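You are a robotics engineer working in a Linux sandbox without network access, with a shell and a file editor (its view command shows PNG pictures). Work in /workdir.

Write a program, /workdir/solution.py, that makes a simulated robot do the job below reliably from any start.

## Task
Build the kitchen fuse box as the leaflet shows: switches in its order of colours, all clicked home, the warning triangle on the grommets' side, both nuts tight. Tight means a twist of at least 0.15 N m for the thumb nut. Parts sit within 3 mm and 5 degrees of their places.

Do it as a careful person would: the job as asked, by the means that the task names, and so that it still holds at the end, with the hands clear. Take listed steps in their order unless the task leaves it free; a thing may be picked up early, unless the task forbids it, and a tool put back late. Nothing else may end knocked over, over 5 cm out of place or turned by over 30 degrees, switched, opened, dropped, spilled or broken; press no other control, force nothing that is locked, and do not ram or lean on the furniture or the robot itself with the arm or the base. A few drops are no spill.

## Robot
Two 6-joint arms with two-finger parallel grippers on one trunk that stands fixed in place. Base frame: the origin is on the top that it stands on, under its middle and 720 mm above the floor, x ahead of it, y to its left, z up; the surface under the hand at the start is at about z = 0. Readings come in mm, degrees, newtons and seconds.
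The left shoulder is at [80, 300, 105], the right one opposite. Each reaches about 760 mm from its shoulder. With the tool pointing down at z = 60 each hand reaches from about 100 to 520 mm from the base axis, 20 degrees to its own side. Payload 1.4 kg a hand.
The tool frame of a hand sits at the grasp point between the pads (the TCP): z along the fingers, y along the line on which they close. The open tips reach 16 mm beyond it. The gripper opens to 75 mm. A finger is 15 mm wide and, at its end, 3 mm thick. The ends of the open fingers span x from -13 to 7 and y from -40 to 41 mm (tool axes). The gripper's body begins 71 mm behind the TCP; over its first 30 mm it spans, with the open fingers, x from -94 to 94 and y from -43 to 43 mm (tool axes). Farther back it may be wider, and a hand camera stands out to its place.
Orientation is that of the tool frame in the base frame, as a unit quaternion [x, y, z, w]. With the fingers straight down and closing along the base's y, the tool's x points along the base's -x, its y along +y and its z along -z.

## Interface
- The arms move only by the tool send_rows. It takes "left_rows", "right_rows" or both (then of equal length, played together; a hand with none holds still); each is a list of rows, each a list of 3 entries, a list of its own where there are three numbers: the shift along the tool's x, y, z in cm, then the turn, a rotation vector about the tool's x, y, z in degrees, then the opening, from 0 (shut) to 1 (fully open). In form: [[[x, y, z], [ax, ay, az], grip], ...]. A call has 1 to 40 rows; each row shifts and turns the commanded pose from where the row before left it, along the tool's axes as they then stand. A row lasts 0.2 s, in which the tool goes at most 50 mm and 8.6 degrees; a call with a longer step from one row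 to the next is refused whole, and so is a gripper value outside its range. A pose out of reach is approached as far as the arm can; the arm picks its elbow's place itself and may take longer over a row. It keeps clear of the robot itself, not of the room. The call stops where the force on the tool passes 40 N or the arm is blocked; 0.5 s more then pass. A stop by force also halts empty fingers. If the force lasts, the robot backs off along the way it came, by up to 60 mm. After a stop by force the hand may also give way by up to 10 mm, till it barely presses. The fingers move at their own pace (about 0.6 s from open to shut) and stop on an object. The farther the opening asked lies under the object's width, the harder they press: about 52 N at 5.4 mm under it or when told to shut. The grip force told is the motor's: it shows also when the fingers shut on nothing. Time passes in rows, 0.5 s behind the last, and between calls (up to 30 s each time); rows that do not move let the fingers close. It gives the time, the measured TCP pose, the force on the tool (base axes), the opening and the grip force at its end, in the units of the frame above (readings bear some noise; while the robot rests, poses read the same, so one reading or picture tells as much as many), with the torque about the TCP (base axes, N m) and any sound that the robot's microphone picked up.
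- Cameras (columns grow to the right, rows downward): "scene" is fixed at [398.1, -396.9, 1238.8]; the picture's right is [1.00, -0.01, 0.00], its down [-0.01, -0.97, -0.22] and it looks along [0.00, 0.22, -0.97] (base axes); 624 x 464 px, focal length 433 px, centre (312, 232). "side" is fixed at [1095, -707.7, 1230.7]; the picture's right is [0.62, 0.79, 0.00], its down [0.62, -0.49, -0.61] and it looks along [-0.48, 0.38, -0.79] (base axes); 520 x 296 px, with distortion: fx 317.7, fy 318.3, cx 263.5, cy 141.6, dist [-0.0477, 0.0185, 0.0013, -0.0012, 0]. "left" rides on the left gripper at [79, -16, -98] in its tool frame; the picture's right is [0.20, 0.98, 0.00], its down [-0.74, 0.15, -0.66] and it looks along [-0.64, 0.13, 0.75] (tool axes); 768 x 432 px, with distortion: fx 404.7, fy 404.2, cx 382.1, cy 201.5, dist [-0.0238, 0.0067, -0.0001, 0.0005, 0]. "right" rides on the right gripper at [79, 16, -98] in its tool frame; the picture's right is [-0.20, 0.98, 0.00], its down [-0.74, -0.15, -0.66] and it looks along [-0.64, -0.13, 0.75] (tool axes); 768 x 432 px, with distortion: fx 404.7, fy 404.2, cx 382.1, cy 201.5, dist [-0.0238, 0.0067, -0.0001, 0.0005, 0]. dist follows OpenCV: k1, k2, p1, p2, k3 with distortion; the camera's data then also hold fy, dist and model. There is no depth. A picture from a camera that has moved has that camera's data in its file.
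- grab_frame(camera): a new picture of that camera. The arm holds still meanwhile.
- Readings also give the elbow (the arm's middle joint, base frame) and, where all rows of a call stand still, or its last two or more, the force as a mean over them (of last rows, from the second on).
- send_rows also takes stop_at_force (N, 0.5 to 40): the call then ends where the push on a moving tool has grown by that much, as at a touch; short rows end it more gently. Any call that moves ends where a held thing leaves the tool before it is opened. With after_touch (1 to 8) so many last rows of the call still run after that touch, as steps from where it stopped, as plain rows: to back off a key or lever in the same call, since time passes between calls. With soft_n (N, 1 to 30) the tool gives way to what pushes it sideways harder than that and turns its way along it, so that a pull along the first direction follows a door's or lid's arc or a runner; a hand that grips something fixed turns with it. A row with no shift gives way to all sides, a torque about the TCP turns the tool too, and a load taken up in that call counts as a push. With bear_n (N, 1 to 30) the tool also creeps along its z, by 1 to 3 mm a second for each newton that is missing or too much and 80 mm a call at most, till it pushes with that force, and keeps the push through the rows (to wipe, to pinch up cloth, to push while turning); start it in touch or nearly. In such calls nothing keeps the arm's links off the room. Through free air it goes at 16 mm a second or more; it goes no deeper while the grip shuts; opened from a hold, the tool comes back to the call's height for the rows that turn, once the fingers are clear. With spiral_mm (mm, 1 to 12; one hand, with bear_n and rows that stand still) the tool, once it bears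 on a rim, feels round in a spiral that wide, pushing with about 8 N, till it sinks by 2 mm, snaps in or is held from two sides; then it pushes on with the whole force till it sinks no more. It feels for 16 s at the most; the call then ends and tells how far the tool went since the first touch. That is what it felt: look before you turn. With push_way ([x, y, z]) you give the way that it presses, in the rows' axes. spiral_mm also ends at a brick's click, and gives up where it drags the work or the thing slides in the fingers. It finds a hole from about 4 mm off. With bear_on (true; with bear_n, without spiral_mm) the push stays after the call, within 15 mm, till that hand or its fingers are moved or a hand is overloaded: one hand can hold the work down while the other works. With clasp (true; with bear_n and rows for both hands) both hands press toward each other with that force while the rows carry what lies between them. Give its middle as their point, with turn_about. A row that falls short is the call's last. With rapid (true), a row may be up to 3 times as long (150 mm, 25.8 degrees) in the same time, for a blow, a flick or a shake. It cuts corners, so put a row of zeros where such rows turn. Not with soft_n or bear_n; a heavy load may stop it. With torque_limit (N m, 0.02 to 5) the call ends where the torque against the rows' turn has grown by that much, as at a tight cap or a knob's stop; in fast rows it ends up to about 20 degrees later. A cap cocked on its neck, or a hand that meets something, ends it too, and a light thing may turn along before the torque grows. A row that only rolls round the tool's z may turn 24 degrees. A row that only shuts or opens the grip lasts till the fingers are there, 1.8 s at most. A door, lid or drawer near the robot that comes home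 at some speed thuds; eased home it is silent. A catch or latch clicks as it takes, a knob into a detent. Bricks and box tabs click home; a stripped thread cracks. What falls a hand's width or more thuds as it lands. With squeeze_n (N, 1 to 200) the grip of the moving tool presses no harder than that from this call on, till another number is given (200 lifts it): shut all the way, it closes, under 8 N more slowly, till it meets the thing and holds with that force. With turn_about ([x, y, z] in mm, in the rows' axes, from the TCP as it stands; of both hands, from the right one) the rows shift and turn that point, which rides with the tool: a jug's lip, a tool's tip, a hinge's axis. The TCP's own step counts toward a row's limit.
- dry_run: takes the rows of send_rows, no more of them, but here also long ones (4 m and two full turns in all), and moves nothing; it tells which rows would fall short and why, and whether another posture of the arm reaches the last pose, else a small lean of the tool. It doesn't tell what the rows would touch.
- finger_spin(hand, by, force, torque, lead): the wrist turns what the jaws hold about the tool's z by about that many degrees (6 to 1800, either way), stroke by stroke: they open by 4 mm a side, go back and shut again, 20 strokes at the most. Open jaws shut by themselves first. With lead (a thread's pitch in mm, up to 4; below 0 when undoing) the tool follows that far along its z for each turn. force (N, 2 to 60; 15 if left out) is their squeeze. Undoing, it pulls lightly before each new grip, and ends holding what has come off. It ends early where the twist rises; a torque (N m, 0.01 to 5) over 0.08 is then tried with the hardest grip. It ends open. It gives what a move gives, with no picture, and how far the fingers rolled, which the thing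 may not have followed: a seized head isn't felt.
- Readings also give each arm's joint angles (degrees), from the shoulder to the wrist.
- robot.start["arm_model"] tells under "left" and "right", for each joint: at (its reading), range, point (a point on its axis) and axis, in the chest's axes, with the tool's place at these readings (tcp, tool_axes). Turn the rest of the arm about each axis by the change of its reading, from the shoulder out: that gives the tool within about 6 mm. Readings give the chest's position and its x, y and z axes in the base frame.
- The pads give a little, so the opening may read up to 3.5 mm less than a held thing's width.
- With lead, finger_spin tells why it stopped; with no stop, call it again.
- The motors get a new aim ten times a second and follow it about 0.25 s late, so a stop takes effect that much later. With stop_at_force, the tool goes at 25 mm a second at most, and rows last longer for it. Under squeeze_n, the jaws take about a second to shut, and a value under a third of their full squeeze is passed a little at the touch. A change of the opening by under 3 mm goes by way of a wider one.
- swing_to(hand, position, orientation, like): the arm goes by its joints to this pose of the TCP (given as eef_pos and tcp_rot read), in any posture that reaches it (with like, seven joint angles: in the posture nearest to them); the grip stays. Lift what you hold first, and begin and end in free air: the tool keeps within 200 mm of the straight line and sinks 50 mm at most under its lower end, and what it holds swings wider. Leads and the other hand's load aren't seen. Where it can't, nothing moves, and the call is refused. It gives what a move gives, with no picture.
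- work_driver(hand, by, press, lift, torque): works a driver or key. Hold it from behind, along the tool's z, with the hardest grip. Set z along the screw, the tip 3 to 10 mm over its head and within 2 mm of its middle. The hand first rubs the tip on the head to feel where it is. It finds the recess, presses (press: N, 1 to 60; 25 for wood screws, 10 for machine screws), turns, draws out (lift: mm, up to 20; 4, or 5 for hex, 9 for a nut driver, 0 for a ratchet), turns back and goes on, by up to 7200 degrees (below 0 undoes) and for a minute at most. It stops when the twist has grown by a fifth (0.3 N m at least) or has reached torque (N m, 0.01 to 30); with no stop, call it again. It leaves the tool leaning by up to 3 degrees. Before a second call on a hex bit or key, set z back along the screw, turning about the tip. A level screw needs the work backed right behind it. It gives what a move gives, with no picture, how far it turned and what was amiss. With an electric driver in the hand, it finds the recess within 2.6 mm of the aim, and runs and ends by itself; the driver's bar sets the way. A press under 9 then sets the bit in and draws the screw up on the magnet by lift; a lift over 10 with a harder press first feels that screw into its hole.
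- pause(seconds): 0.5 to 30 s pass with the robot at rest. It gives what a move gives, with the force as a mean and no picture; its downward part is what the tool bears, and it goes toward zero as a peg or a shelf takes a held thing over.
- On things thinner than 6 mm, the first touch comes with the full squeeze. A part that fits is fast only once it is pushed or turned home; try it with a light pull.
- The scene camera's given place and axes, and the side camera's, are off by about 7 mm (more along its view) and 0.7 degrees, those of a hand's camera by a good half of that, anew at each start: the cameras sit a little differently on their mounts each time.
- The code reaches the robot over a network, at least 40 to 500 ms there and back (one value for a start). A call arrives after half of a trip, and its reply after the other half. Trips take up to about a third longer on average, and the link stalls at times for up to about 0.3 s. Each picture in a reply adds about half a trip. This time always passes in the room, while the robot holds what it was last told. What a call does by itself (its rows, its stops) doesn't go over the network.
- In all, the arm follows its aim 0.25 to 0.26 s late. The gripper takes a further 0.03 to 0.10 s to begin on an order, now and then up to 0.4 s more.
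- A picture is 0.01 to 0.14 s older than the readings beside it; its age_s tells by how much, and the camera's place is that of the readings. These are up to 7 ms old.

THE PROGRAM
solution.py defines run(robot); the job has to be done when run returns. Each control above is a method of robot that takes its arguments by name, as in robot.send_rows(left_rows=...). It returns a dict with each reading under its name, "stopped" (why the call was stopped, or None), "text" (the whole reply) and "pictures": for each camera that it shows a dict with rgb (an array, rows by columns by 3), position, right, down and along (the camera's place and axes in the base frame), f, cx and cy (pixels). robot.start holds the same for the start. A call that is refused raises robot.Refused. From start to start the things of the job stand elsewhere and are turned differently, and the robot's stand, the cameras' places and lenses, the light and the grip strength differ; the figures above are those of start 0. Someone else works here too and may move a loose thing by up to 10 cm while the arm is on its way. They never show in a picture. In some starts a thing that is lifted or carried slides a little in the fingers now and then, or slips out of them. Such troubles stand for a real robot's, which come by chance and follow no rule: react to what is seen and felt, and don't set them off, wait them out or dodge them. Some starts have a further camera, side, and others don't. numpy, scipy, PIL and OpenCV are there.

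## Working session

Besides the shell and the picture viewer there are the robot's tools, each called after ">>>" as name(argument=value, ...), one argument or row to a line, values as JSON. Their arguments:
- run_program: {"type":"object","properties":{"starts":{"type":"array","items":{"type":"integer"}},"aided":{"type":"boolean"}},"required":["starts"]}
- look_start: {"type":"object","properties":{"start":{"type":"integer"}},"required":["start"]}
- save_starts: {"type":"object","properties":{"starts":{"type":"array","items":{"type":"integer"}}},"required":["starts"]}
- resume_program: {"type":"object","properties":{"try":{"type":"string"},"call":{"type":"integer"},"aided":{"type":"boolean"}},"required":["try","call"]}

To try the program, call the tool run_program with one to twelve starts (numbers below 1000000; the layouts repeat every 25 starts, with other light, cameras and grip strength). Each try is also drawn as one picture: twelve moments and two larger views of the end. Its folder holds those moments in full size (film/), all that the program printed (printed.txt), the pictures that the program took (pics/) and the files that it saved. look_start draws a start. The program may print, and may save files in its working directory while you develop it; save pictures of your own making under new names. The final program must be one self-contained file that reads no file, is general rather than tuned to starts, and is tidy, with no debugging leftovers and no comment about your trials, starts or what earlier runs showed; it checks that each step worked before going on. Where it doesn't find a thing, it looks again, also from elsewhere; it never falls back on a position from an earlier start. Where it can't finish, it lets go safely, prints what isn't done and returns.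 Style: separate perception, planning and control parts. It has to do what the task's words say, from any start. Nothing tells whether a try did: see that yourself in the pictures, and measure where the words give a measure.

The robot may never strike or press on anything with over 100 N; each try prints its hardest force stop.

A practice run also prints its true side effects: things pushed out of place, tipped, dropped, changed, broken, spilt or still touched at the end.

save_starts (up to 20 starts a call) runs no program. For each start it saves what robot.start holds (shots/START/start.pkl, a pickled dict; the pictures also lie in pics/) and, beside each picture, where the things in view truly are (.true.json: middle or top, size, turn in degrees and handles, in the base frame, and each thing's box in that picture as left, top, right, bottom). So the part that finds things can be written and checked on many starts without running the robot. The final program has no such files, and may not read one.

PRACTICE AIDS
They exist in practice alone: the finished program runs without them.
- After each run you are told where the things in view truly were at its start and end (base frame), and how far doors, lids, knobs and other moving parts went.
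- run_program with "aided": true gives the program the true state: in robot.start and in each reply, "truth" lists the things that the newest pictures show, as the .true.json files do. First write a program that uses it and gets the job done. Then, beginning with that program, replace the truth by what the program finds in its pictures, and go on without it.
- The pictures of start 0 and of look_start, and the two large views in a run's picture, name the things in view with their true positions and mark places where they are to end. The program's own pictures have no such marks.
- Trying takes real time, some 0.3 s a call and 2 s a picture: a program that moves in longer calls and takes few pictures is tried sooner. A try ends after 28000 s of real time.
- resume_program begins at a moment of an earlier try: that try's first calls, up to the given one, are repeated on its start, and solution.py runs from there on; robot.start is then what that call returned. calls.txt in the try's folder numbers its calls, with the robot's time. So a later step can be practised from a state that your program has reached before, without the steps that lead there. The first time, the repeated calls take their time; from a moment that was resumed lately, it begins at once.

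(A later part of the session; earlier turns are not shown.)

View /workdir/view/s0.png

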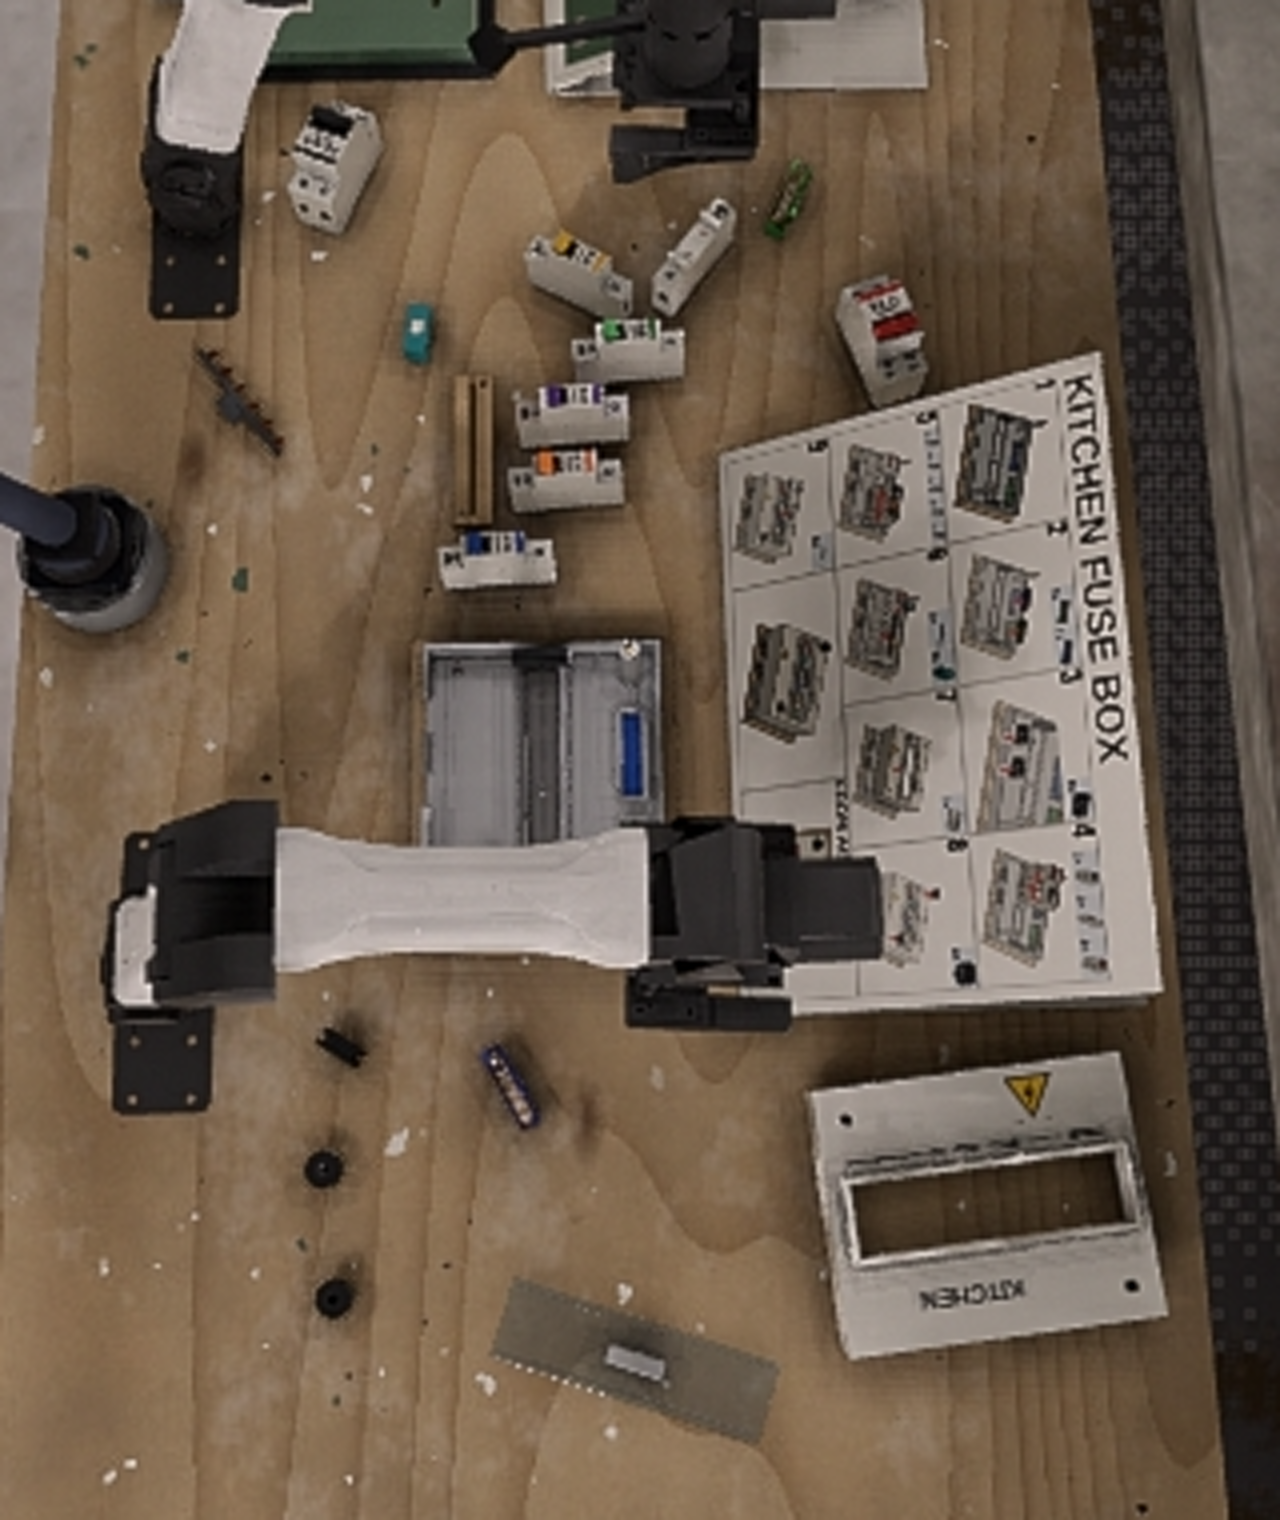

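View /workdir/view/sc0.png

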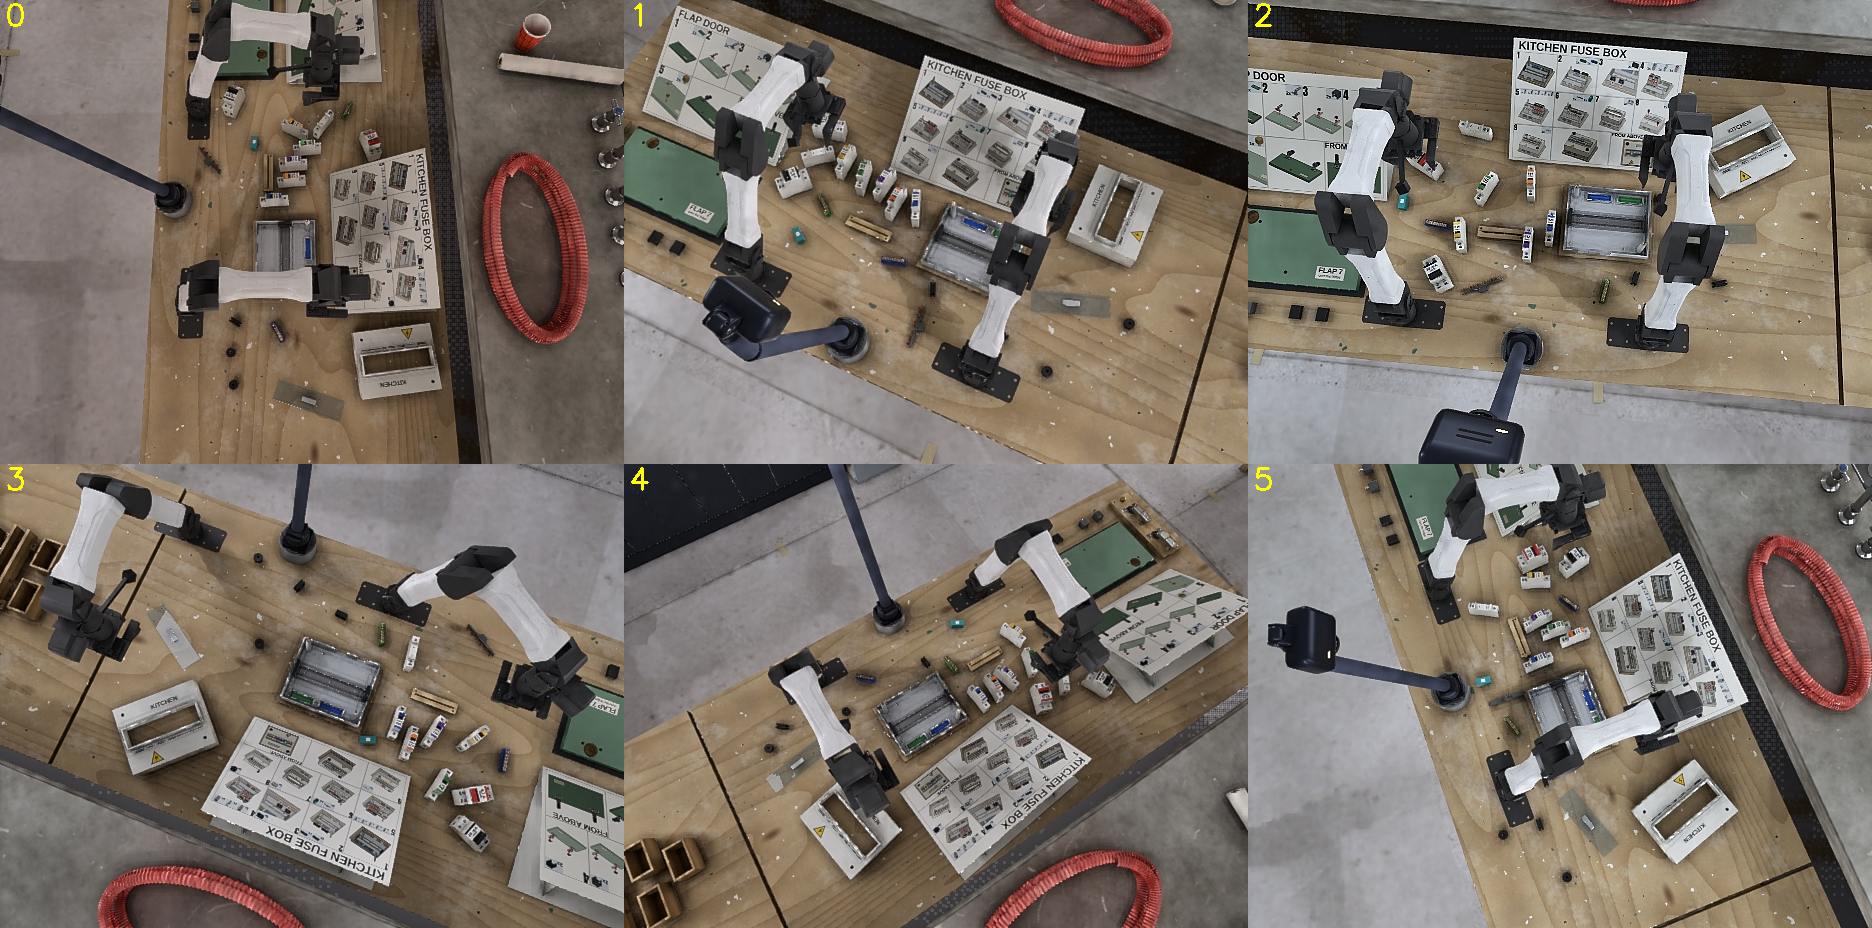

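View /workdir/view/sc1.png

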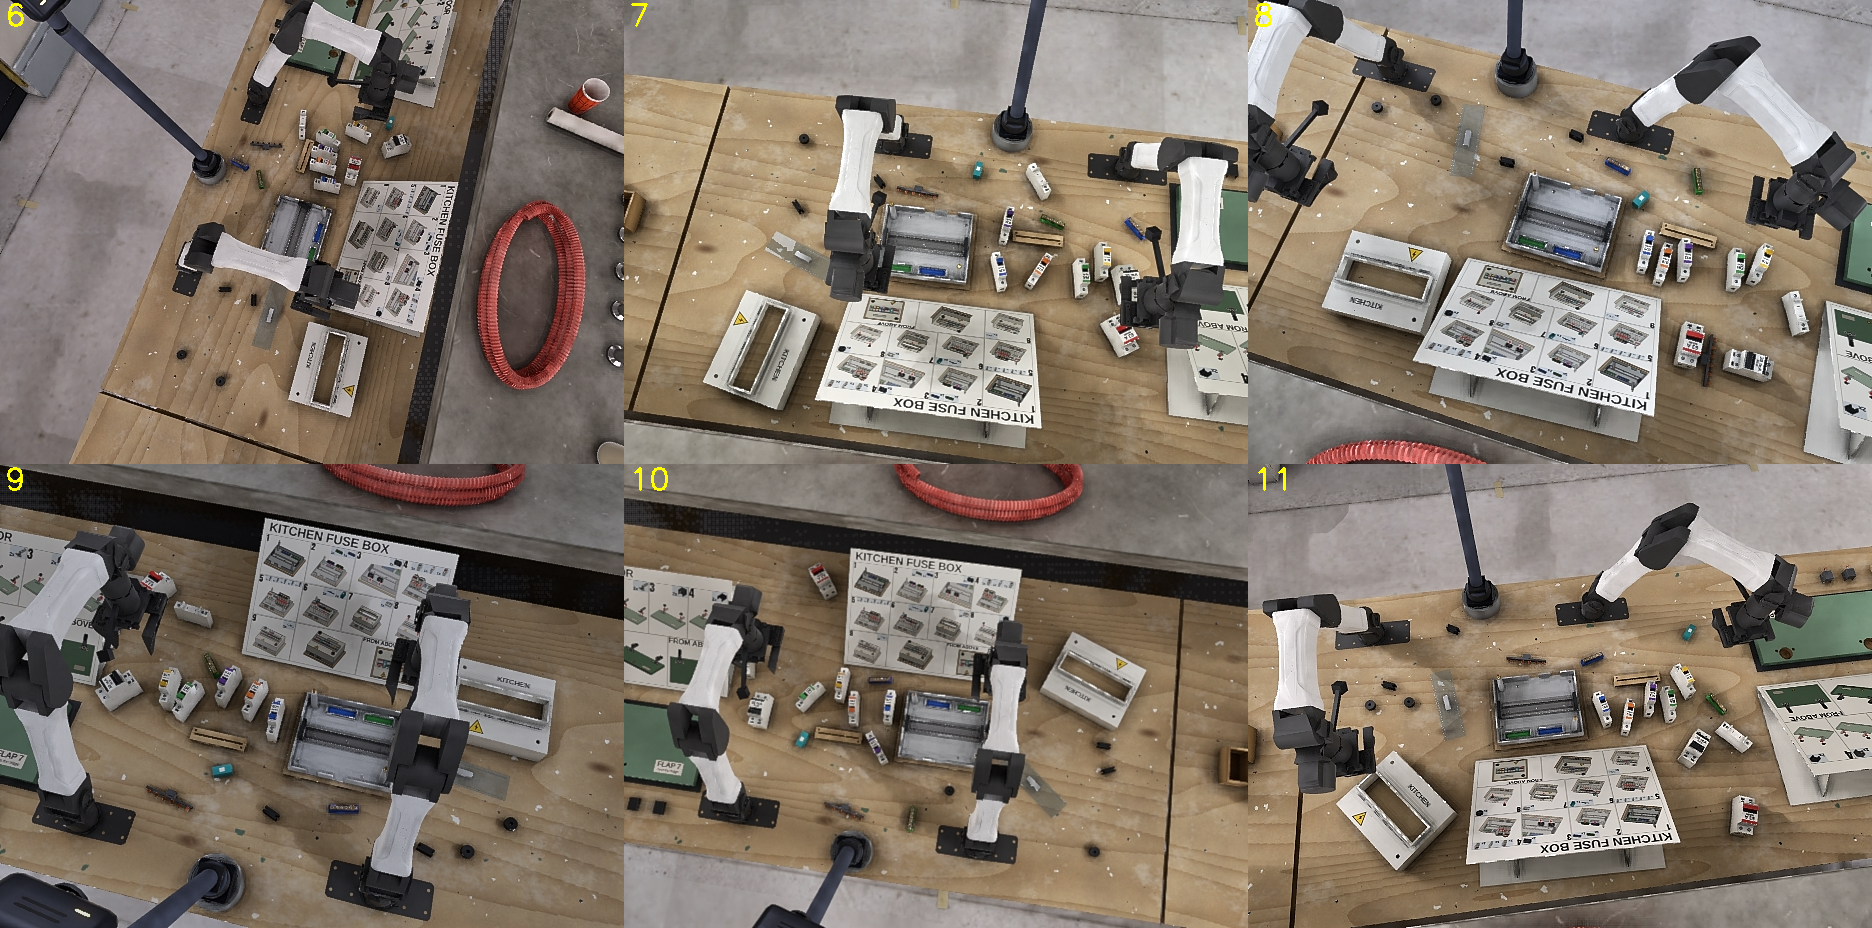

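```bash
cd /workdir; python3 - <<'E'
import json,collections
D=collections.defaultdict(list)
for s in range(25):
    seen={}
    for c in ['scene','left','right','side']:
        for t in json.load(open(f'shots/{s}/pics/000_{c}.true.json'))['things']:
            seen[(t['name'],tuple(t['centre']))]=t
    for k,t in seen.items(): D[t['name']].append((s,t))
for n,l in D.items():
    print(n,l[0][1]['size'],{k for s,t in l for k in t},{t['tilt'] for s,t in l})
    print('   ',' '.join(f"{s}:({t['centre'][0]:.0f},{t['centre'][1]:.0f},{t['yaw']:.0f})" for s,t in l))
E
```

```text
busbar comb [106.0, 10.0, 26.0] {'foot_top_z', 'yaw', 'tilt', 'centre', 'size', 'name', 'box'} {90, 2}
    0:(97,127,-54) 1:(100,-134,6) 2:(138,115,-64) 3:(74,550,-123) 4:(312,408,12) 5:(136,-70,-2) 6:(143,134,12) 7:(189,-218,-95) 8:(527,579,3) 9:(139,145,79) 10:(98,38,78) 11:(185,105,-102) 12:(154,16,56) 13:(133,203,106) 14:(46,464,21) 15:(125,149,-55) 16:(201,362,179) 17:(157,191,-115) 18:(173,234,-98) 19:(454,455,94) 20:(122,175,152) 21:(65,134,-58) 22:(155,-174,115) 23:(106,165,-89) 24:(-1,119,-24)
cable grommet [32.0, 13.0, 20.0] {'foot_top_z', 'yaw', 'tilt', 'centre', 'size', 'name', 'box'} {0}
    0:(178,-248,167) 0:(187,-358,-32) 1:(153,-327,-18) 1:(197,-128,-157) 2:(201,-469,-74) 2:(194,-260,-14) 3:(108,46,159) 3:(145,181,84) 4:(191,19,7) 4:(144,-446,-127) 5:(155,-316,-93) 5:(103,-417,88) 6:(271,-355,107) 6:(178,-350,-164) 7:(270,-503,-137) 7:(178,-315,45) 8:(222,51,-88) 8:(111,183,78) 9:(151,-64,-111) 9:(151,-371,-106) 10:(287,-603,-67) 10:(349,-587,88) 11:(220,-253,-112) 11:(76,-82,-120) 12:(370,-150,55) 12:(198,-261,-57) 13:(314,-396,-61) 13:(101,-590,-24) 14:(130,185,-75) 14:(362,67,85) 15:(240,42,88) 15:(324,-325,-155) 16:(113,-79,-166) 16:(41,128,-25) 17:(143,15,-38) 17:(189,-417,12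) 18:(449,140,47) 18:(114,71,15) 19:(454,302,84) 19:(228,-75,-114) 20:(229,28,-99) 20:(163,-173,174) 21:(107,-34,26) 21:(141,-130,125) 22:(285,-560,-82) 22:(191,-267,71) 23:(327,-389,-158) 23:(198,-413,-157) 24:(378,-426,-119) 24:(111,-109,-105)
fuse box cover [210.0, 170.0, 68.0] {'foot_top_z', 'yaw', 'tilt', 'centre', 'size', 'name', 'box'} {0}
    0:(623,-469,-174) 1:(559,-464,-2) 2:(551,-513,-59) 3:(589,-121,133) 4:(494,-400,12) 5:(466,-519,-162) 6:(533,-470,92) 7:(617,-499,-12) 8:(567,-92,-87) 9:(473,-473,-93) 10:(509,-539,69) 11:(542,-226,40) 12:(516,-362,51) 13:(583,-504,168) 14:(491,-135,81) 15:(536,-499,-9) 16:(535,-104,-23) 17:(513,-364,68) 18:(525,-259,142) 19:(588,-92,97) 20:(430,-139,131) 21:(556,-220,-117) 22:(538,-507,120) 23:(447,-621,-90) 24:(543,-380,70)
red main switch [36.0, 82.0, 81.0] {'foot_top_z', 'yaw', 'tilt', 'centre', 'size', 'name', 'box'} {0}
    0:(589,159,19) 1:(487,305,15) 2:(439,301,-28) 3:(470,641,31) 4:(480,245,-111) 5:(343,282,95) 6:(440,124,2) 7:(490,275,-58) 8:(514,533,-89) 9:(591,331,67) 10:(681,198,129) 11:(655,561,-109) 12:(470,384,-86) 13:(255,190,40) 14:(254,694,-145) 15:(318,274,169) 16:(509,599,-89) 17:(536,451,115) 18:(346,569,96) 19:(470,552,-85) 20:(603,598,103) 21:(392,559,-64) 22:(236,11,-123) 23:(584,242,-44) 24:(364,387,-15)
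surge protector base [18.0, 82.0, 58.0] {'foot_top_z', 'yaw', 'tilt', 'centre', 'size', 'name', 'box'} {0, 90}
    0:(449,232,143) 1:(401,292,40) 2:(544,182,-9) 3:(186,388,96) 4:(469,339,-121) 5:(162,189,-118) 6:(239,232,-167) 7:(136,74,123) 8:(389,727,114) 9:(552,228,-6) 10:(435,346,100) 11:(467,588,-49) 12:(572,359,149) 13:(635,263,-37) 14:(357,662,116) 15:(631,181,-109) 16:(188,576,164) 17:(534,356,4) 18:(587,502,-177) 19:(566,589,20) 20:(15,462,-81) 21:(257,538,-19) 22:(263,358,-134) 23:(300,326,21) 24:(226,54,-100)
black leakage switch [36.0, 82.0, 81.0] {'foot_top_z', 'yaw', 'tilt', 'centre', 'size', 'name', 'box'} {0}
    0:(173,314,157) 1:(305,312,-133) 2:(157,224,-56) 3:(559,661,157) 4:(536,420,113) 5:(449,231,-74) 6:(554,243,-57) 7:(371,288,103) 8:(519,654,0) 9:(330,322,50) 10:(310,289,-92) 11:(483,486,49) 12:(209,478,-173) 13:(477,172,-126) 14:(484,586,14) 15:(530,319,-126) 16:(375,675,-100) 17:(333,530,103) 18:(462,518,-135) 19:(518,665,90) 20:(421,538,-138) 21:(590,489,124) 22:(503,218,-178) 23:(477,206,60) 24:(503,346,-103)
purple hob breaker [18.0, 82.0, 81.0] {'foot_top_z', 'yaw', 'tilt', 'centre', 'size', 'name', 'box'} {0}
    0:(355,99,-87) 1:(398,97,-96) 2:(251,13,-89) 3:(359,504,-103) 4:(372,195,-78) 5:(292,103,-81) 6:(338,147,-93) 7:(261,6,-97) 8:(342,485,-79) 9:(393,95,-101) 10:(257,-19,-53) 11:(343,403,-104) 12:(371,306,-84) 13:(355,92,-99) 14:(357,486,-89) 15:(359,91,-97) 16:(340,500,-94) 17:(248,225,-125) 18:(408,407,-84) 19:(336,498,-70) 20:(349,444,-100) 21:(353,402,-94) 22:(345,104,-88) 23:(341,81,-89) 24:(302,182,-93)
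blue oven breaker [18.0, 82.0, 81.0] {'foot_top_z', 'yaw', 'tilt', 'centre', 'size', 'name', 'box'} {0}
    0:(298,-12,-87) 1:(371,-3,-68) 2:(298,-39,-92) 3:(370,411,-89) 4:(382,87,-85) 5:(251,-9,-88) 6:(377,47,-86) 7:(377,-3,-73) 8:(348,404,-87) 9:(340,-24,-89) 10:(365,-34,-89) 11:(358,279,-78) 12:(374,196,-86) 13:(359,-4,-82) 14:(362,394,-117) 15:(374,-18,-65) 16:(388,398,-88) 17:(401,181,-77) 18:(413,283,-103) 19:(264,387,-58) 20:(286,329,-98) 21:(303,293,-70) 22:(350,-9,-100) 23:(343,-18,-86) 24:(229,105,-87)
yellow socket breaker [18.0, 82.0, 81.0] {'foot_top_z', 'yaw', 'tilt', 'centre', 'size', 'name', 'box'} {0}
    0:(361,213,-119) 1:(416,219,-89) 2:(260,182,-79) 3:(339,601,-122) 4:(265,297,-73) 5:(327,215,-107) 6:(422,255,-102) 7:(323,232,-87) 8:(306,639,-98) 9:(359,216,-86) 10:(406,95,-93) 11:(307,496,-73) 12:(384,441,-89) 13:(353,244,-68) 14:(375,588,-99) 15:(406,223,-95) 16:(391,596,-76) 17:(416,431,-107) 18:(305,498,-59) 19:(267,599,-121) 20:(302,561,-85) 21:(349,484,-89) 22:(299,216,-96) 23:(244,190,-78) 24:(198,315,-121)
orange fridge breaker [18.0, 82.0, 81.0] {'foot_top_z', 'yaw', 'tilt', 'centre', 'size', 'name', 'box'} {0}
    0:(349,48,-86) 1:(362,49,-93) 2:(411,22,-85) 3:(408,456,-89) 4:(377,144,-93) 5:(371,22,-89) 6:(346,104,-90) 7:(364,89,-118) 8:(364,445,-90) 9:(375,30,-102) 10:(349,54,-83) 11:(384,339,-108) 12:(393,256,-82) 13:(359,44,-92) 14:(345,445,-90) 15:(338,42,-99) 16:(349,443,-102) 17:(371,262,-89) 18:(295,310,-66) 19:(374,396,-91) 20:(347,383,-92) 21:(349,351,-96) 22:(371,36,-93) 23:(337,42,-96) 24:(314,145,-90)
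green light breaker [18.0, 82.0, 81.0] {'foot_top_z', 'yaw', 'tilt', 'centre', 'size', 'name', 'box'} {0}
    0:(397,149,-86) 1:(393,156,-80) 2:(386,134,-114) 3:(477,556,-104) 4:(368,285,-109) 5:(329,59,-91) 6:(335,199,-106) 7:(369,185,-83) 8:(333,590,-82) 9:(340,168,-107) 10:(363,171,-125) 11:(364,445,-90) 12:(338,376,-115) 13:(364,156,-114) 14:(399,521,-91) 15:(378,158,-67) 16:(448,551,-93) 17:(462,340,-62) 18:(364,445,-90) 19:(371,544,-90) 20:(304,496,-97) 21:(364,445,-90) 22:(379,150,-87) 23:(364,155,-98) 24:(322,274,-80)
surge cartridge [17.0, 38.0, 24.0] {'foot_top_z', 'yaw', 'tilt', 'centre', 'size', 'name', 'box'} {0}
    0:(237,179,174) 1:(187,234,140) 2:(335,344,-91) 3:(434,359,19) 4:(133,175,-29) 5:(92,-2,81) 6:(514,331,-6) 7:(118,-75,-97) 8:(228,366,62) 9:(212,54,24) 10:(254,173,-109) 11:(163,548,49) 12:(212,252,132) 13:(450,294,145) 14:(203,513,3) 15:(491,158,125) 16:(601,607,110) 17:(361,341,22) 18:(185,608,70) 19:(480,738,39) 20:(125,652,2) 21:(189,554,130) 22:(566,194,6) 23:(245,-25,99) 24:(509,268,-152)
blue neutral bar [60.0, 14.0, 23.0] {'foot_top_z', 'yaw', 'tilt', 'centre', 'size', 'name', 'box'} {0}
    0:(305,-387,-61) 1:(224,-10,-75) 2:(285,250,84) 3:(360,695,-173) 4:(139,-164,-135) 5:(394,129,-58) 6:(84,44,-12) 7:(223,318,44) 8:(160,296,76) 9:(192,-202,-78) 10:(437,3,99) 11:(209,277,107) 12:(335,522,-108) 13:(166,-98,115) 14:(155,313,104) 15:(230,171,-87) 16:(139,260,84) 17:(198,-104,145) 18:(77,487,74) 19:(86,494,56) 20:(68,550,27) 21:(153,379,151) 22:(229,254,0) 23:(112,-189,129) 24:(140,132,42)
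green earth bar [60.0, 14.0, 23.0] {'foot_top_z', 'yaw', 'tilt', 'centre', 'size', 'name', 'box'} {0}
    0:(526,287,-115) 1:(289,217,-129) 2:(155,-186,170) 3:(158,301,-166) 4:(242,83,3) 5:(124,-148,107) 6:(164,13,118) 7:(231,117,-109) 8:(145,477,19) 9:(442,152,-140) 10:(98,-130,180) 11:(372,574,28) 12:(167,127,105) 13:(219,8,-149) 14:(275,396,16) 15:(102,1,139) 16:(150,415,156) 17:(145,84,-97) 18:(219,476,-92) 19:(159,676,-46) 20:(402,656,-16) 21:(176,136,-138) 22:(156,164,-142) 23:(331,227,-152) 24:(140,63,-145)
clear window [189.0, 54.0, 18.0] {'foot_top_z', 'yaw', 'tilt', 'centre', 'size', 'name', 'box'} {0}
    0:(388,-568,-18) 1:(302,-444,-71) 2:(329,-467,-85) 3:(360,-214,-124) 4:(268,-454,99) 5:(222,-457,-71) 6:(331,-382,-89) 7:(395,-463,-110) 8:(191,-57,-169) 9:(321,-422,-96) 10:(229,-419,-129) 11:(288,-106,10) 12:(157,-152,-23) 13:(186,-437,-172) 14:(333,-88,-88) 15:(207,-362,-54) 16:(305,-26,-73) 17:(211,-256,-78) 18:(147,-116,63) 19:(378,-89,61) 20:(132,-49,-111) 21:(312,-125,113) 22:(217,-438,161) 23:(130,-571,48) 24:(245,-314,-104)
```

```bash
cd /workdir; cat > dev/base.py <<'E'
import numpy as np, cv2, pickle, time
from scipy.spatial.transform import Rotation as Rot
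def Rz(a): return Rot.from_euler('z',a,degrees=True).as_matrix()
def Ry(a): return Rot.from_euler('y',a,degrees=True).as_matrix()
def Rx(a): return Rot.from_euler('x',a,degrees=True).as_matrix()
DOWN=np.diag([-1.,1,-1])
class Arm:
    def __init__(s,robot,h):
        s.r=robot; s.h=h; s.last=robot.start
        s.p=np.array(robot.start[h+'_eef_pos'],float); s.R=Rot.from_quat(robot.start[h+'_tcp_rot']).as_matrix(); s.g=1.0
    def meas(s):
        return np.array(s.last[s.h+'_eef_pos'],float),Rot.from_quat(s.last[s.h+'_tcp_rot']).as_matrix()
    def rows(s,p,R,g=None,step=45,ast=8):
        if g is not None: s.g=g
        p=np.array(p,float)
        rv=Rot.from_matrix(s.R.T@R).as_rotvec(degrees=True)
        n=int(max(1,np.ceil(np.linalg.norm(p-s.p)/step),np.ceil(np.linalg.norm(rv)/ast)))
        d=(p-s.p)/n; out=[]; Rc=s.R; dR=Rot.from_rotvec(rv/n,degrees=True).as_matrix()
        for i in range(n):
            out.append([list(map(float,Rc.T@d/10)),list(map(float,rv/n)),float(s.g)]); Rc=Rc@dR
        s.p=p; s.R=R
        return out
    def go(s,p,R,g=None,step=45,**kw):
        rows=s.rows(p,R,g,step)
        for i in range(0,len(rows),40):
            s.last=s.r.send_rows(**{s.h+'_rows':rows[i:i+40]},**kw)
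        mp,mR=s.meas()
        print(s.h,'go',np.round(p,1),'err',np.round(mp-p,1),np.round(Rot.from_matrix(mR@R.T).as_rotvec(degrees=True),1),s.last['stopped'],s.last[s.h+'_contact_force'],s.last[s.h+'_joint angles'],list(s.last.get('pictures',{})),s.last['t'])
        return s.last
E
cat dev/base.py > solution.py; cat >> solution.py <<'E'
def run(robot):
    print(dir(robot))
    L=Arm(robot,'left'); R=Arm(robot,'right')
    r=R.go([400,-292,260],DOWN); print(r['text']); print(r.keys())
    r=robot.grab_frame(camera='right'); print(r['text'],r.keys())
    for p in [(450,-230,260),(450,-100,260),(450,0,260),(560,-260,260),(560,-150,260),(560,-40,260)]:
        R.go(p,DOWN); robot.grab_frame(camera='right')
    R.go([300,-170,200],DOWN); robot.grab_frame(camera='right')
    R.go([300,-170,150],DOWN@Ry(0)); robot.grab_frame(camera='right')
    R.go([330,-170,150],Ry(30)@DOWN); robot.grab_frame(camera='right')
    R.go([300,-450,200],DOWN); robot.grab_frame(camera='right')
    robot.grab_frame(camera='scene')
    print(robot.dry_run(right_rows=[[[0,0,-40],[0,0,0],1]])['text'])
E
```

```text
(no output)
```

>>> run_program(
  starts=[0],
  aided=true,
)

```text
start 0: the program ran to its end; ended at 16 s after 24 calls; force stops 1, the hardest at 43 N; side effects: none; picture: runs/003_start0/film.png
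truly, at the start (base frame, mm): busbar comb middle [97.0, 127.0, 5.0], turned -54.0 degrees; cable grommet middle [178.0, -248.0, 10.0], turned 167.0 degrees; cable grommet middle [187.0, -358.0, 10.0], turned -32.0 degrees; fuse box cover middle [623.0, -469.0, 34.0], turned -174.0 degrees; red main switch middle [589.0, 159.0, 41.0], turned 19.0 degrees; surge protector base middle [449.0, 232.0, 29.0], turned 143.0 degrees; black leakage switch middle [173.0, 314.0, 41.0], turned 157.0 degrees; purple hob breaker middle [355.0, 99.0, 41.0], turned -87.0 degrees; blue oven breaker middle [298.0, -12.0, 41.0], turned -87.0 degrees; yellow socket breaker middle [361.0, 213.0, 41.0], turned -119.0 degrees; orange fridge breaker middle [349.0, 48.0, 41.0], turned -86.0 degrees; green light breaker middle [397.0, 149.0, 41.0], turned -86.0 degrees; surge cartridge middle [237.0, 179.0, 12.0], turned 174.0 degrees; blue neutral bar middle [305.0, -387.0, 12.0], turned -61.0 degrees; green earth bar middle [526.0, 287.0, 12.0], turned -115.0 degrees; clear window middle [388.0, -568.0, 9.0], turned -18.0 degrees
truly, at the end (base frame, mm): busbar comb middle [97.0, 127.0, 5.0], turned -54.0 degrees; cable grommet middle [178.0, -248.0, 10.0], turned 167.0 degrees; cable grommet middle [187.0, -358.0, 10.0], turned -32.0 degrees; fuse box cover middle [623.0, -469.0, 34.0], turned -174.0 degrees; red main switch middle [589.0, 159.0, 41.0], turned 19.0 degrees; surge protector base middle [449.0, 232.0, 29.0], turned 143.0 degrees; black leakage switch middle [173.0, 314.0, 41.0], turned 157.0 degrees; purple hob breaker middle [355.0, 99.0, 41.0], turned -87.0 degrees; blue oven breaker middle [298.0, -12.0, 41.0], turned -87.0 degrees; yellow socket breaker middle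 [361.0, 213.0, 41.0], turned -119.0 degrees; orange fridge breaker middle [349.0, 48.0, 41.0], turned -86.0 degrees; green light breaker middle [397.0, 149.0, 41.0], turned -86.0 degrees; surge cartridge middle [237.0, 179.0, 12.0], turned 174.0 degrees; blue neutral bar middle [305.0, -387.0, 12.0], turned -61.0 degrees; green earth bar middle [526.0, 287.0, 12.0], turned -115.0 degrees; clear window middle [388.0, -568.0, 9.0], turned -18.0 degrees
ort by 5.0 mm and 0.0 degrees)
right joints allow a turn about the tool's z of: [120.0, -120.0]
chest position: [0.1, -0.1, 105.0]
chest axes: [[1.0, 0.0, 0.0], [0.0, 1.0, 0.0], [0.0, 0.0, 1.0]]
dict_keys(['stopped', 'text', 't', 'left_eef_pos', 'left_tcp_rot', 'left_contact_force', 'left_moment', 'left_grip_width', 'left_grasp_force', 'left_joint angles', 'left_elbow', 'right_eef_pos', 'right_tcp_rot', 'right_contact_force', 'right_moment', 'right_grip_width', 'right_grasp_force', 'right_joint angles', 'right_elbow', 'right hand out of reach, approached as far as the arm can', "right joints allow a turn about the tool's z of", 'chest position', 'chest axes', 'truth', 'pictures'])
taken dict_keys(['stopped', 'text', 'taken', 'truth', 'pictures'])
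right go [ 450 -230  260] err [ -45.8  -56.3 -107.3] [ 1.1 -1.3  0.2] None [-7.2, -0.6, -4.1] [1.6, 26.0, 0.0, 65.9, 86.7, 88.9, 1.4] [] 1.9
right go [ 450 -100  260] err [ -50.3 -120.2 -107. ] [ 1.5 -1.3  1.3] None [-7.3, -1.6, -3.9] [11.3, 26.7, 0.0, 64.8, 86.9, 88.7, 10.0] [] 3.3
right go [450   0 260] err [ -48.7 -186.9 -108.7] [ 1.8 -1.6  0.6] None [-7.2, -2.4, -3.8] [15.9, 28.8, 0.0, 62.1, 87.1, 88.7, 15.3] [] 4.6
right go [ 560 -260  260] err [-143.7   37.1 -111.1] [ 1.7 -1.9 -1.1] None [-5.5, -0.2, -3.2] [10.2, 30.1, 0.0, 60.5, 87.1, 88.7, 11.4] [] 5.9
right go [ 560 -150  260] err [-145.4  -38.7 -111.9] [ 1.9 -2.2  0.6] None [-6.6, -1.4, -3.6] [15.1, 31.5, 0.0, 58.6, 87.3, 88.7, 14.6] [] 7.3
right go [560 -40 260] err [-149.  -125.3 -111.9] [ 2.1 -2.4  0.9] None [-7.0, -2.8, -3.1] [18.4, 32.1, 0.0, 57.6, 87.3, 88.7, 17.5] [] 8.4
right go [ 300 -170  200] err [-112.9 -107.5 -119.1] [ 2.4 -3.7 -0.7] None [2.7, 2.0, 1.6] [5.4, -25.9, 0.0, 134.1, 67.9, 88.0, 6.1] [] 10.7
right go [ 300 -170  150] err [-113.4 -107.8  -69.6] [ 2.3 -3.7 -0.5] None [2.4, 0.9, 2.7] [5.3, -25.9, 0.0, 134.2, 68.0, 88.0, 5.8] [] 11.8
right go [ 330 -170  150] err [-120.6 -111.9  -77.1] [ 0.9 -3.5 -0.1] None [-4.7, 0.5, -2.2] [3.4, 9.5, 0.0, 116.9, 80.1, 87.6, 2.7] [] 13.7
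right go [ 300 -450  200] err [ -92.   158.8 -123.5] [13.7 21.7 -1.4] stopped in row 4 (right hand): the force on the tool passed its limit at 43 N (the readings are from after the stop); the commanded pose is now the measured one [-2.4, -0.1, 1.6] [-6.7, 5.4, 0.0, 119.2, 78.7, 78.9, -7.6] [] 15.2
right hand would fall short: row 1 (row 1: joint 4 at its end (1 is at the shoulder); short by 360.0 mm and 0.0 degrees; no clear posture reaches the last pose from here)
```

```bash
cd /workdir; ls runs runs/003_start0 runs/003_start0/*/; head -40 runs/003_start0/printed.txt; cat runs/003_start0/calls.txt | cut -c1-250
```

```text
runs:
003_start0

runs/003_start0:
calls.txt
film
film.png
pics
printed.txt
solution.py

runs/003_start0/film/:
00_0s.png
01_0s.png
02_6s.png
03_6s.png
04_6s.png
05_12s.png
06_12s.png
07_16s.png
08_16s.png
09_16s.png
10_16s.png
11_16s.png

runs/003_start0/pics/:
000_left.json
000_left.png
000_right.json
000_right.png
000_scene.json
000_scene.png
000_side.json
000_side.png
002_right.json
002_right.png
004_right.json
004_right.png
006_right.json
006_right.png
008_right.json
008_right.png
011_right.json
011_right.png
013_right.json
013_right.png
015_right.json
015_right.png
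017_right.json
017_right.png
020_right.json
020_right.png
022_right.json
022_right.png
024_right.json
024_right.png
025_scene.json
025_scene.png
['Refused', '__class__', '__delattr__', '__dict__', '__dir__', '__doc__', '__eq__', '__firstlineno__', '__format__', '__ge__', '__getattr__', '__getattribute__', '__getstate__', '__gt__', '__hash__', '__init__', '__init_subclass__', '__le__', '__lt__', '__module__', '__ne__', '__new__', '__reduce__', '__reduce_ex__', '__repr__', '__setattr__', '__sizeof__', '__static_attributes__', '__str__', '__subclasshook__', '__weakref__', '_answer', '_n', 'start']
right go [ 400 -292  260] err [   5.6    0.4 -108.9] [ 1.1 -1.9 -0.2] None [-3.8, 0.3, -2.0] [0.7, 25.6, 0.0, 66.9, 85.6, 88.9, 0.9] [] 0.8
t: 0.8
left_eef_pos: [398.3, 291.3, 117.1]
left_tcp_rot: [-0.004, 1.0, -0.01, -0.001]
left_contact_force: [-0.2, 0.8, -0.5]
left_moment: [-0.01, -0.04, 0.0]
left_grip_width: 75.1
left_grasp_force: 0.1
left_joint angles: [0.7, 24.8, 0.0, 76.1, 79.1, 88.8, 1.2]
left_elbow: [189.4, 298.5, 343.0]
right_eef_pos: [405.6, -291.6, 151.1]
right_tcp_rot: [0.002, 1.0, 0.01, 0.017]
right_contact_force: [-3.8, 0.3, -2.0]
right_moment: [0.05, -0.09, 0.01]
right_grip_width: 74.8
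right_grasp_force: 0.0
right_joint angles: [0.7, 25.6, 0.0, 66.9, 85.6, 88.9, 0.9]
right_elbow: [194.3, -298.4, 347.0]
right hand out of reach, approached as far as the arm can: row 1 (row 1: joint 4 at its end (1 is at the shoulder); short by 5.0 mm and 0.0 degrees)
right joints allow a turn about the tool's z of: [120.0, -120.0]
chest position: [0.1, -0.1, 105.0]
chest axes: [[1.0, 0.0, 0.0], [0.0, 1.0, 0.0], [0.0, 0.0, 1.0]]
dict_keys(['stopped', 'text', 't', 'left_eef_pos', 'left_tcp_rot', 'left_contact_force', 'left_moment', 'left_grip_width', 'left_grasp_force', 'left_joint angles', 'left_elbow', 'right_eef_pos', 'right_tcp_rot', 'right_contact_force', 'right_moment', 'right_grip_width', 'right_grasp_force', 'right_joint angles', 'right_elbow', 'right hand out of reach, approached as far as the arm can', "right joints allow a turn about the tool's z of", 'chest position', 'chest axes', 'truth', 'pictures'])
taken dict_keys(['stopped', 'text', 'taken', 'truth', 'pictures'])
right go [ 450 -230  260] err [ -45.8  -56.3 -107.3] [ 1.1 -1.3  0.2] None [-7.2, -0.6, -4.1] [1.6, 26.0, 0.0, 65.9, 86.7, 88.9, 1.4] [] 1.9
right go [ 450 -100  260] err [ -50.3 -120.2 -107. ] [ 1.5 -1.3  1.3] None [-7.3, -1.6, -3.9] [11.3, 26.7, 0.0, 64.8, 86.9, 88.7, 10.0] [] 3.3
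right go [450   0 260] err [ -48.7 -186.9 -108.7] [ 1.8 -1.6  0.6] None [-7.2, -2.4, -3.8] [15.9, 28.8, 0.0, 62.1, 87.1, 88.7, 15.3] [] 4.6
right go [ 560 -260  260] err [-143.7   37.1 -111.1] [ 1.7 -1.9 -1.1] None [-5.5, -0.2, -3.2] [10.2, 30.1, 0.0, 60.5, 87.1, 88.7, 11.4] [] 5.9
right go [ 560 -150  260] err [-145.4  -38.7 -111.9] [ 1.9 -2.2  0.6] None [-6.6, -1.4, -3.6] [15.1, 31.5, 0.0, 58.6, 87.3, 88.7, 14.6] [] 7.3
right go [560 -40 260] err [-149.  -125.3 -111.9] [ 2.1 -2.4  0.9] None [-7.0, -2.8, -3.1] [18.4, 32.1, 0.0, 57.6, 87.3, 88.7, 17.5] [] 8.4
right go [ 300 -170  200] err [-112.9 -107.5 -119.1] [ 2.4 -3.7 -0.7] None [2.7, 2.0, 1.6] [5.4, -25.9, 0.0, 134.1, 67.9, 88.0, 6.1] [] 10.7
right go [ 300 -170  150] err [-113.4 -107.8  -69.6] [ 2.3 -3.7 -0.5] None [2.4, 0.9, 2.7] [5.3, -25.9, 0.0, 134.2, 68.0, 88.0, 5.8] [] 11.8
right go [ 330 -170  150] err [-120.6 -111.9  -77.1] [ 0.9 -3.5 -0.1] None [-4.7, 0.5, -2.2] [3.4, 9.5, 0.0, 116.9, 80.1, 87.6, 2.7] [] 13.7
right go [ 300 -450  200] err [ -92.   158.8 -123.5] [13.7 21.7 -1.4] stopped in row 4 (right hand): the force on the tool passed its limit at 43 N (the readings are from after the stop); the commanded pose is now the measured one [-2.4, -0.1, 1.6] [-6.7, 5.4, 0.0, 119.2, 78.7, 78.9, -7.6] [] 15.2
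right hand would fall short: row 1 (row 1: joint 4 at its end (1 is at the shoulder); short by 360.0 mm and 0.0 degrees; no clear posture reaches the last pose from here)
1 0.8 s send_rows
2 1.0 s grab_frame
3 1.9 s send_rows
4 2.1 s grab_frame
5 3.3 s send_rows
6 3.4 s grab_frame
7 4.6 s send_rows
8 4.8 s grab_frame
9 5.9 s send_rows
10 6.1 s grab_frame
11 7.3 s send_rows
12 7.4 s grab_frame
13 8.4 s send_rows
14 8.6 s grab_frame
15 10.7 s send_rows
16 10.9 s grab_frame
17 11.8 s send_rows
18 12.0 s grab_frame
19 13.7 s send_rows
20 13.8 s grab_frame
21 15.2 s send_rows
22 15.5 s grab_frame
23 15.7 s grab_frame
24 16.0 s dry_run
```

View /workdir/runs/003_start0/film.png

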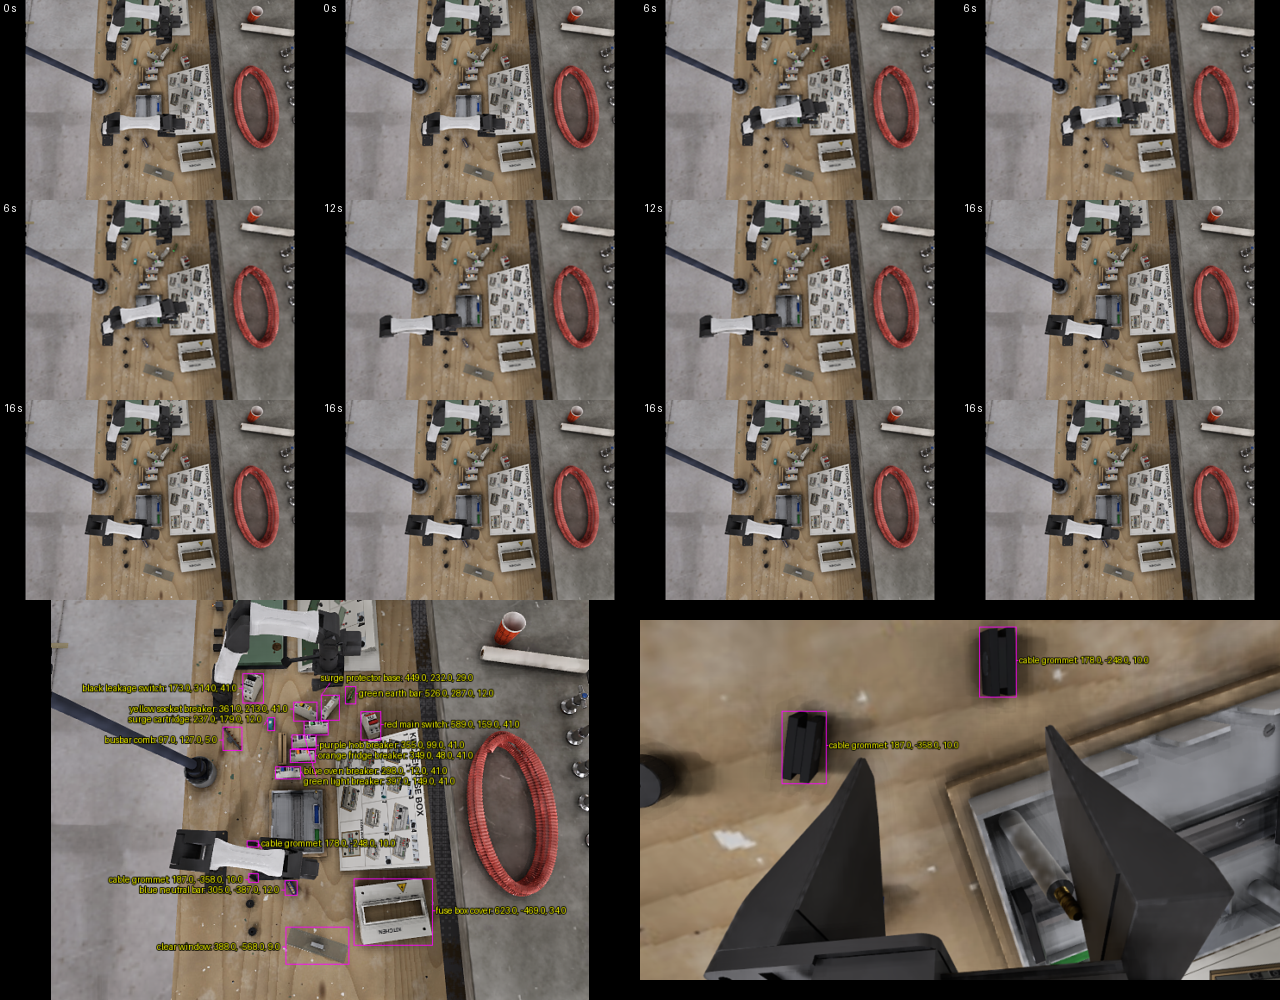

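```bash
cd /workdir; cat > dev/kin.py <<'E'
class Kin:
    USE=[0,1,3,4,5,6]
    def __init__(s,start,h):
        m=start['arm_model'][h]; C=np.array(start['chest axes'],float).T; c=np.array(start['chest position'],float)
        u=s.USE
        s.q0=np.array(m['at'],float)[u]; s.lim=np.array(m['range'],float)[u]
        s.pt=np.array(m['point'],float)[u]@C.T+c; ax=np.array(m['axis'],float)[u]@C.T; s.ax=ax/np.linalg.norm(ax,axis=1)[:,None]
        s.p0=C@np.array(m['tcp'],float)+c
        U,_,V=np.linalg.svd(C@np.array(m['tool_axes'],float).T); s.R0=U@V
    def chain(s,q):
        R=np.eye(3); t=np.zeros(3); pts=[]; axs=[]
        for i in range(6):
            pts.append(R@s.pt[i]+t); axs.append(R@s.ax[i])
            Ri=cv2.Rodrigues(s.ax[i]*np.radians(q[i]-s.q0[i]))[0]
            t=t+R@(s.pt[i]-Ri@s.pt[i]); R=R@Ri
        return R@s.p0+t,R@s.R0,np.array(pts),np.array(axs)
    def ik(s,p,R,q):
        q=np.array(q,float)
        for it in range(40):
            pc,Rc,pts,axs=s.chain(q)
            e=np.r_[p-pc,200*cv2.Rodrigues(R@Rc.T)[0].ravel()]
            if np.linalg.norm(e)<0.02: return q
            J=np.vstack([np.cross(axs,pc-pts).T,200*axs.T])
            d=np.degrees(J.T@np.linalg.solve(J@J.T+4*np.eye(6),e))
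            q=q+d*min(1,25/np.abs(d).max())
        return None
    def margin(s,q): return -99 if q is None else float(np.min(np.minimum(q-s.lim[:,0],s.lim[:,1]-q)))
E
cat dev/base.py dev/kin.py > dev/lib.py; cd dev; python3 - <<'E'
from lib import *
st=pickle.load(open('../shots/0/start.pkl','rb'))
K=Kin(st,'right')
print(K.chain([15.9, 28.8, 62.1, 87.1, 88.7, 15.3])[0],[450-48.7,-186.9,260-108.7])
print(K.chain([5.4, -25.9, 134.1, 67.9, 88.0, 6.1])[0],[300-112.9,-170-107.5,200-119.1])
for tilt in [0,10,20,30,45]:
  print('tilt',tilt)
  for r in range(60,700,40):
    R=Ry(-tilt)@DOWN
    ok=[z for z in range(0,450,5) if K.margin(K.ik(np.array([60+r,-300,z]),R,K.q0))>1]
    print(r,(ok[0],ok[-1]) if ok else None,end='; ')
  print()
E
```

```text
[ 401.19272073 -186.94207648  151.14059611] [401.3, -186.9, 151.3]
[ 187.34971084 -277.52681418   80.44937395] [187.1, -277.5, 80.9]
tilt 0
60 (0, 115); 100 (0, 140); 140 (0, 160); 180 (0, 170); 220 (0, 175); 260 (0, 170); 300 (0, 160); 340 (0, 145); 380 (0, 120); 420 (0, 85); 460 (0, 30); 500 None; 540 None; 580 None; 620 None; 660 None; 
tilt 10
60 (0, 125); 100 (0, 160); 140 (0, 185); 180 (0, 200); 220 (0, 210); 260 (0, 210); 300 (0, 210); 340 (0, 195); 380 (0, 180); 420 (0, 155); 460 (0, 115); 500 (0, 45); 540 None; 580 None; 620 None; 660 None; 
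tilt 20
60 (0, 140); 100 (0, 185); 140 (0, 215); 180 (0, 235); 220 (0, 250); 260 (0, 255); 300 (0, 255); 340 (0, 245); 380 (0, 235); 420 (0, 215); 460 (0, 180); 500 (0, 135); 540 (0, 55); 580 None; 620 None; 660 None; 
tilt 30
60 (10, 160); 100 (0, 215); 140 (0, 250); 180 (0, 275); 220 (0, 290); 260 (0, 300); 300 (0, 300); 340 (0, 295); 380 (0, 285); 420 (0, 270); 460 (0, 240); 500 (0, 200); 540 (0, 145); 580 (0, 70); 620 None; 660 None; 
tilt 45
60 (110, 220); 100 (70, 280); 140 (0, 320); 180 (0, 345); 220 (0, 360); 260 (0, 370); 300 (0, 375); 340 (0, 370); 380 (0, 360); 420 (0, 345); 460 (0, 320); 500 (0, 290); 540 (0, 250); 580 (0, 200); 620 (0, 135); 660 (0, 25); 
```

```bash
cd /workdir; cat dev/base.py dev/kin.py > solution.py; cat >> solution.py <<'E'
def pose(h,x,y,tilt,roll=0):
    a=np.degrees(np.arctan2(y-(300 if h=='left' else -300),x-60))
    return Rz(a)@Ry(-tilt)@DOWN@Rz(roll)
def run(robot):
    L=Arm(robot,'left'); R=Arm(robot,'right')
    K=Kin(robot.start,'right')
    def go(p,t,roll=0,g=None,pic=True):
        Rm=pose('right',p[0],p[1],t,roll)
        m=K.margin(K.ik(np.array(p),Rm,K.q0))
        if m<1: print('skip',p,t,m); return
        R.go(p,Rm,g)
        if pic: robot.grab_frame(camera='right')
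    go([400,-292,140],20,pic=False)
    go([400,-292,270],30)
    go([420,-200,270],30)
    go([420,-100,270],30)
    go([400,0,260],30)
    go([500,-20,250],40)
    go([520,-120,250],40)
    go([530,-220,250],40)
    go([540,-300,250],40)
    go([400,-250,200],15)
    go([400,-150,190],15)
    go([380,-50,190],15)
    go([300,-200,160],0)
    go([300,-120,150],0)
    go([260,-160,160],0)
    go([300,-200,120],-20)
    go([280,-140,110],-20)
    go([300,-200,160],0,pic=False)
    go([300,-200,160],0,90)
    go([300,-200,160],0,0,pic=False)
    go([300,-200,160],0,-90)
    go([300,-200,160],0,0,pic=False)
    go([300,-450,160],0,0)
    go([230,-480,150],0,0)
    go([480,-450,160],20,0)
    go([500,-450,160],20,90)
    robot.grab_frame(camera='scene')
E
```

```text
(no output)
```

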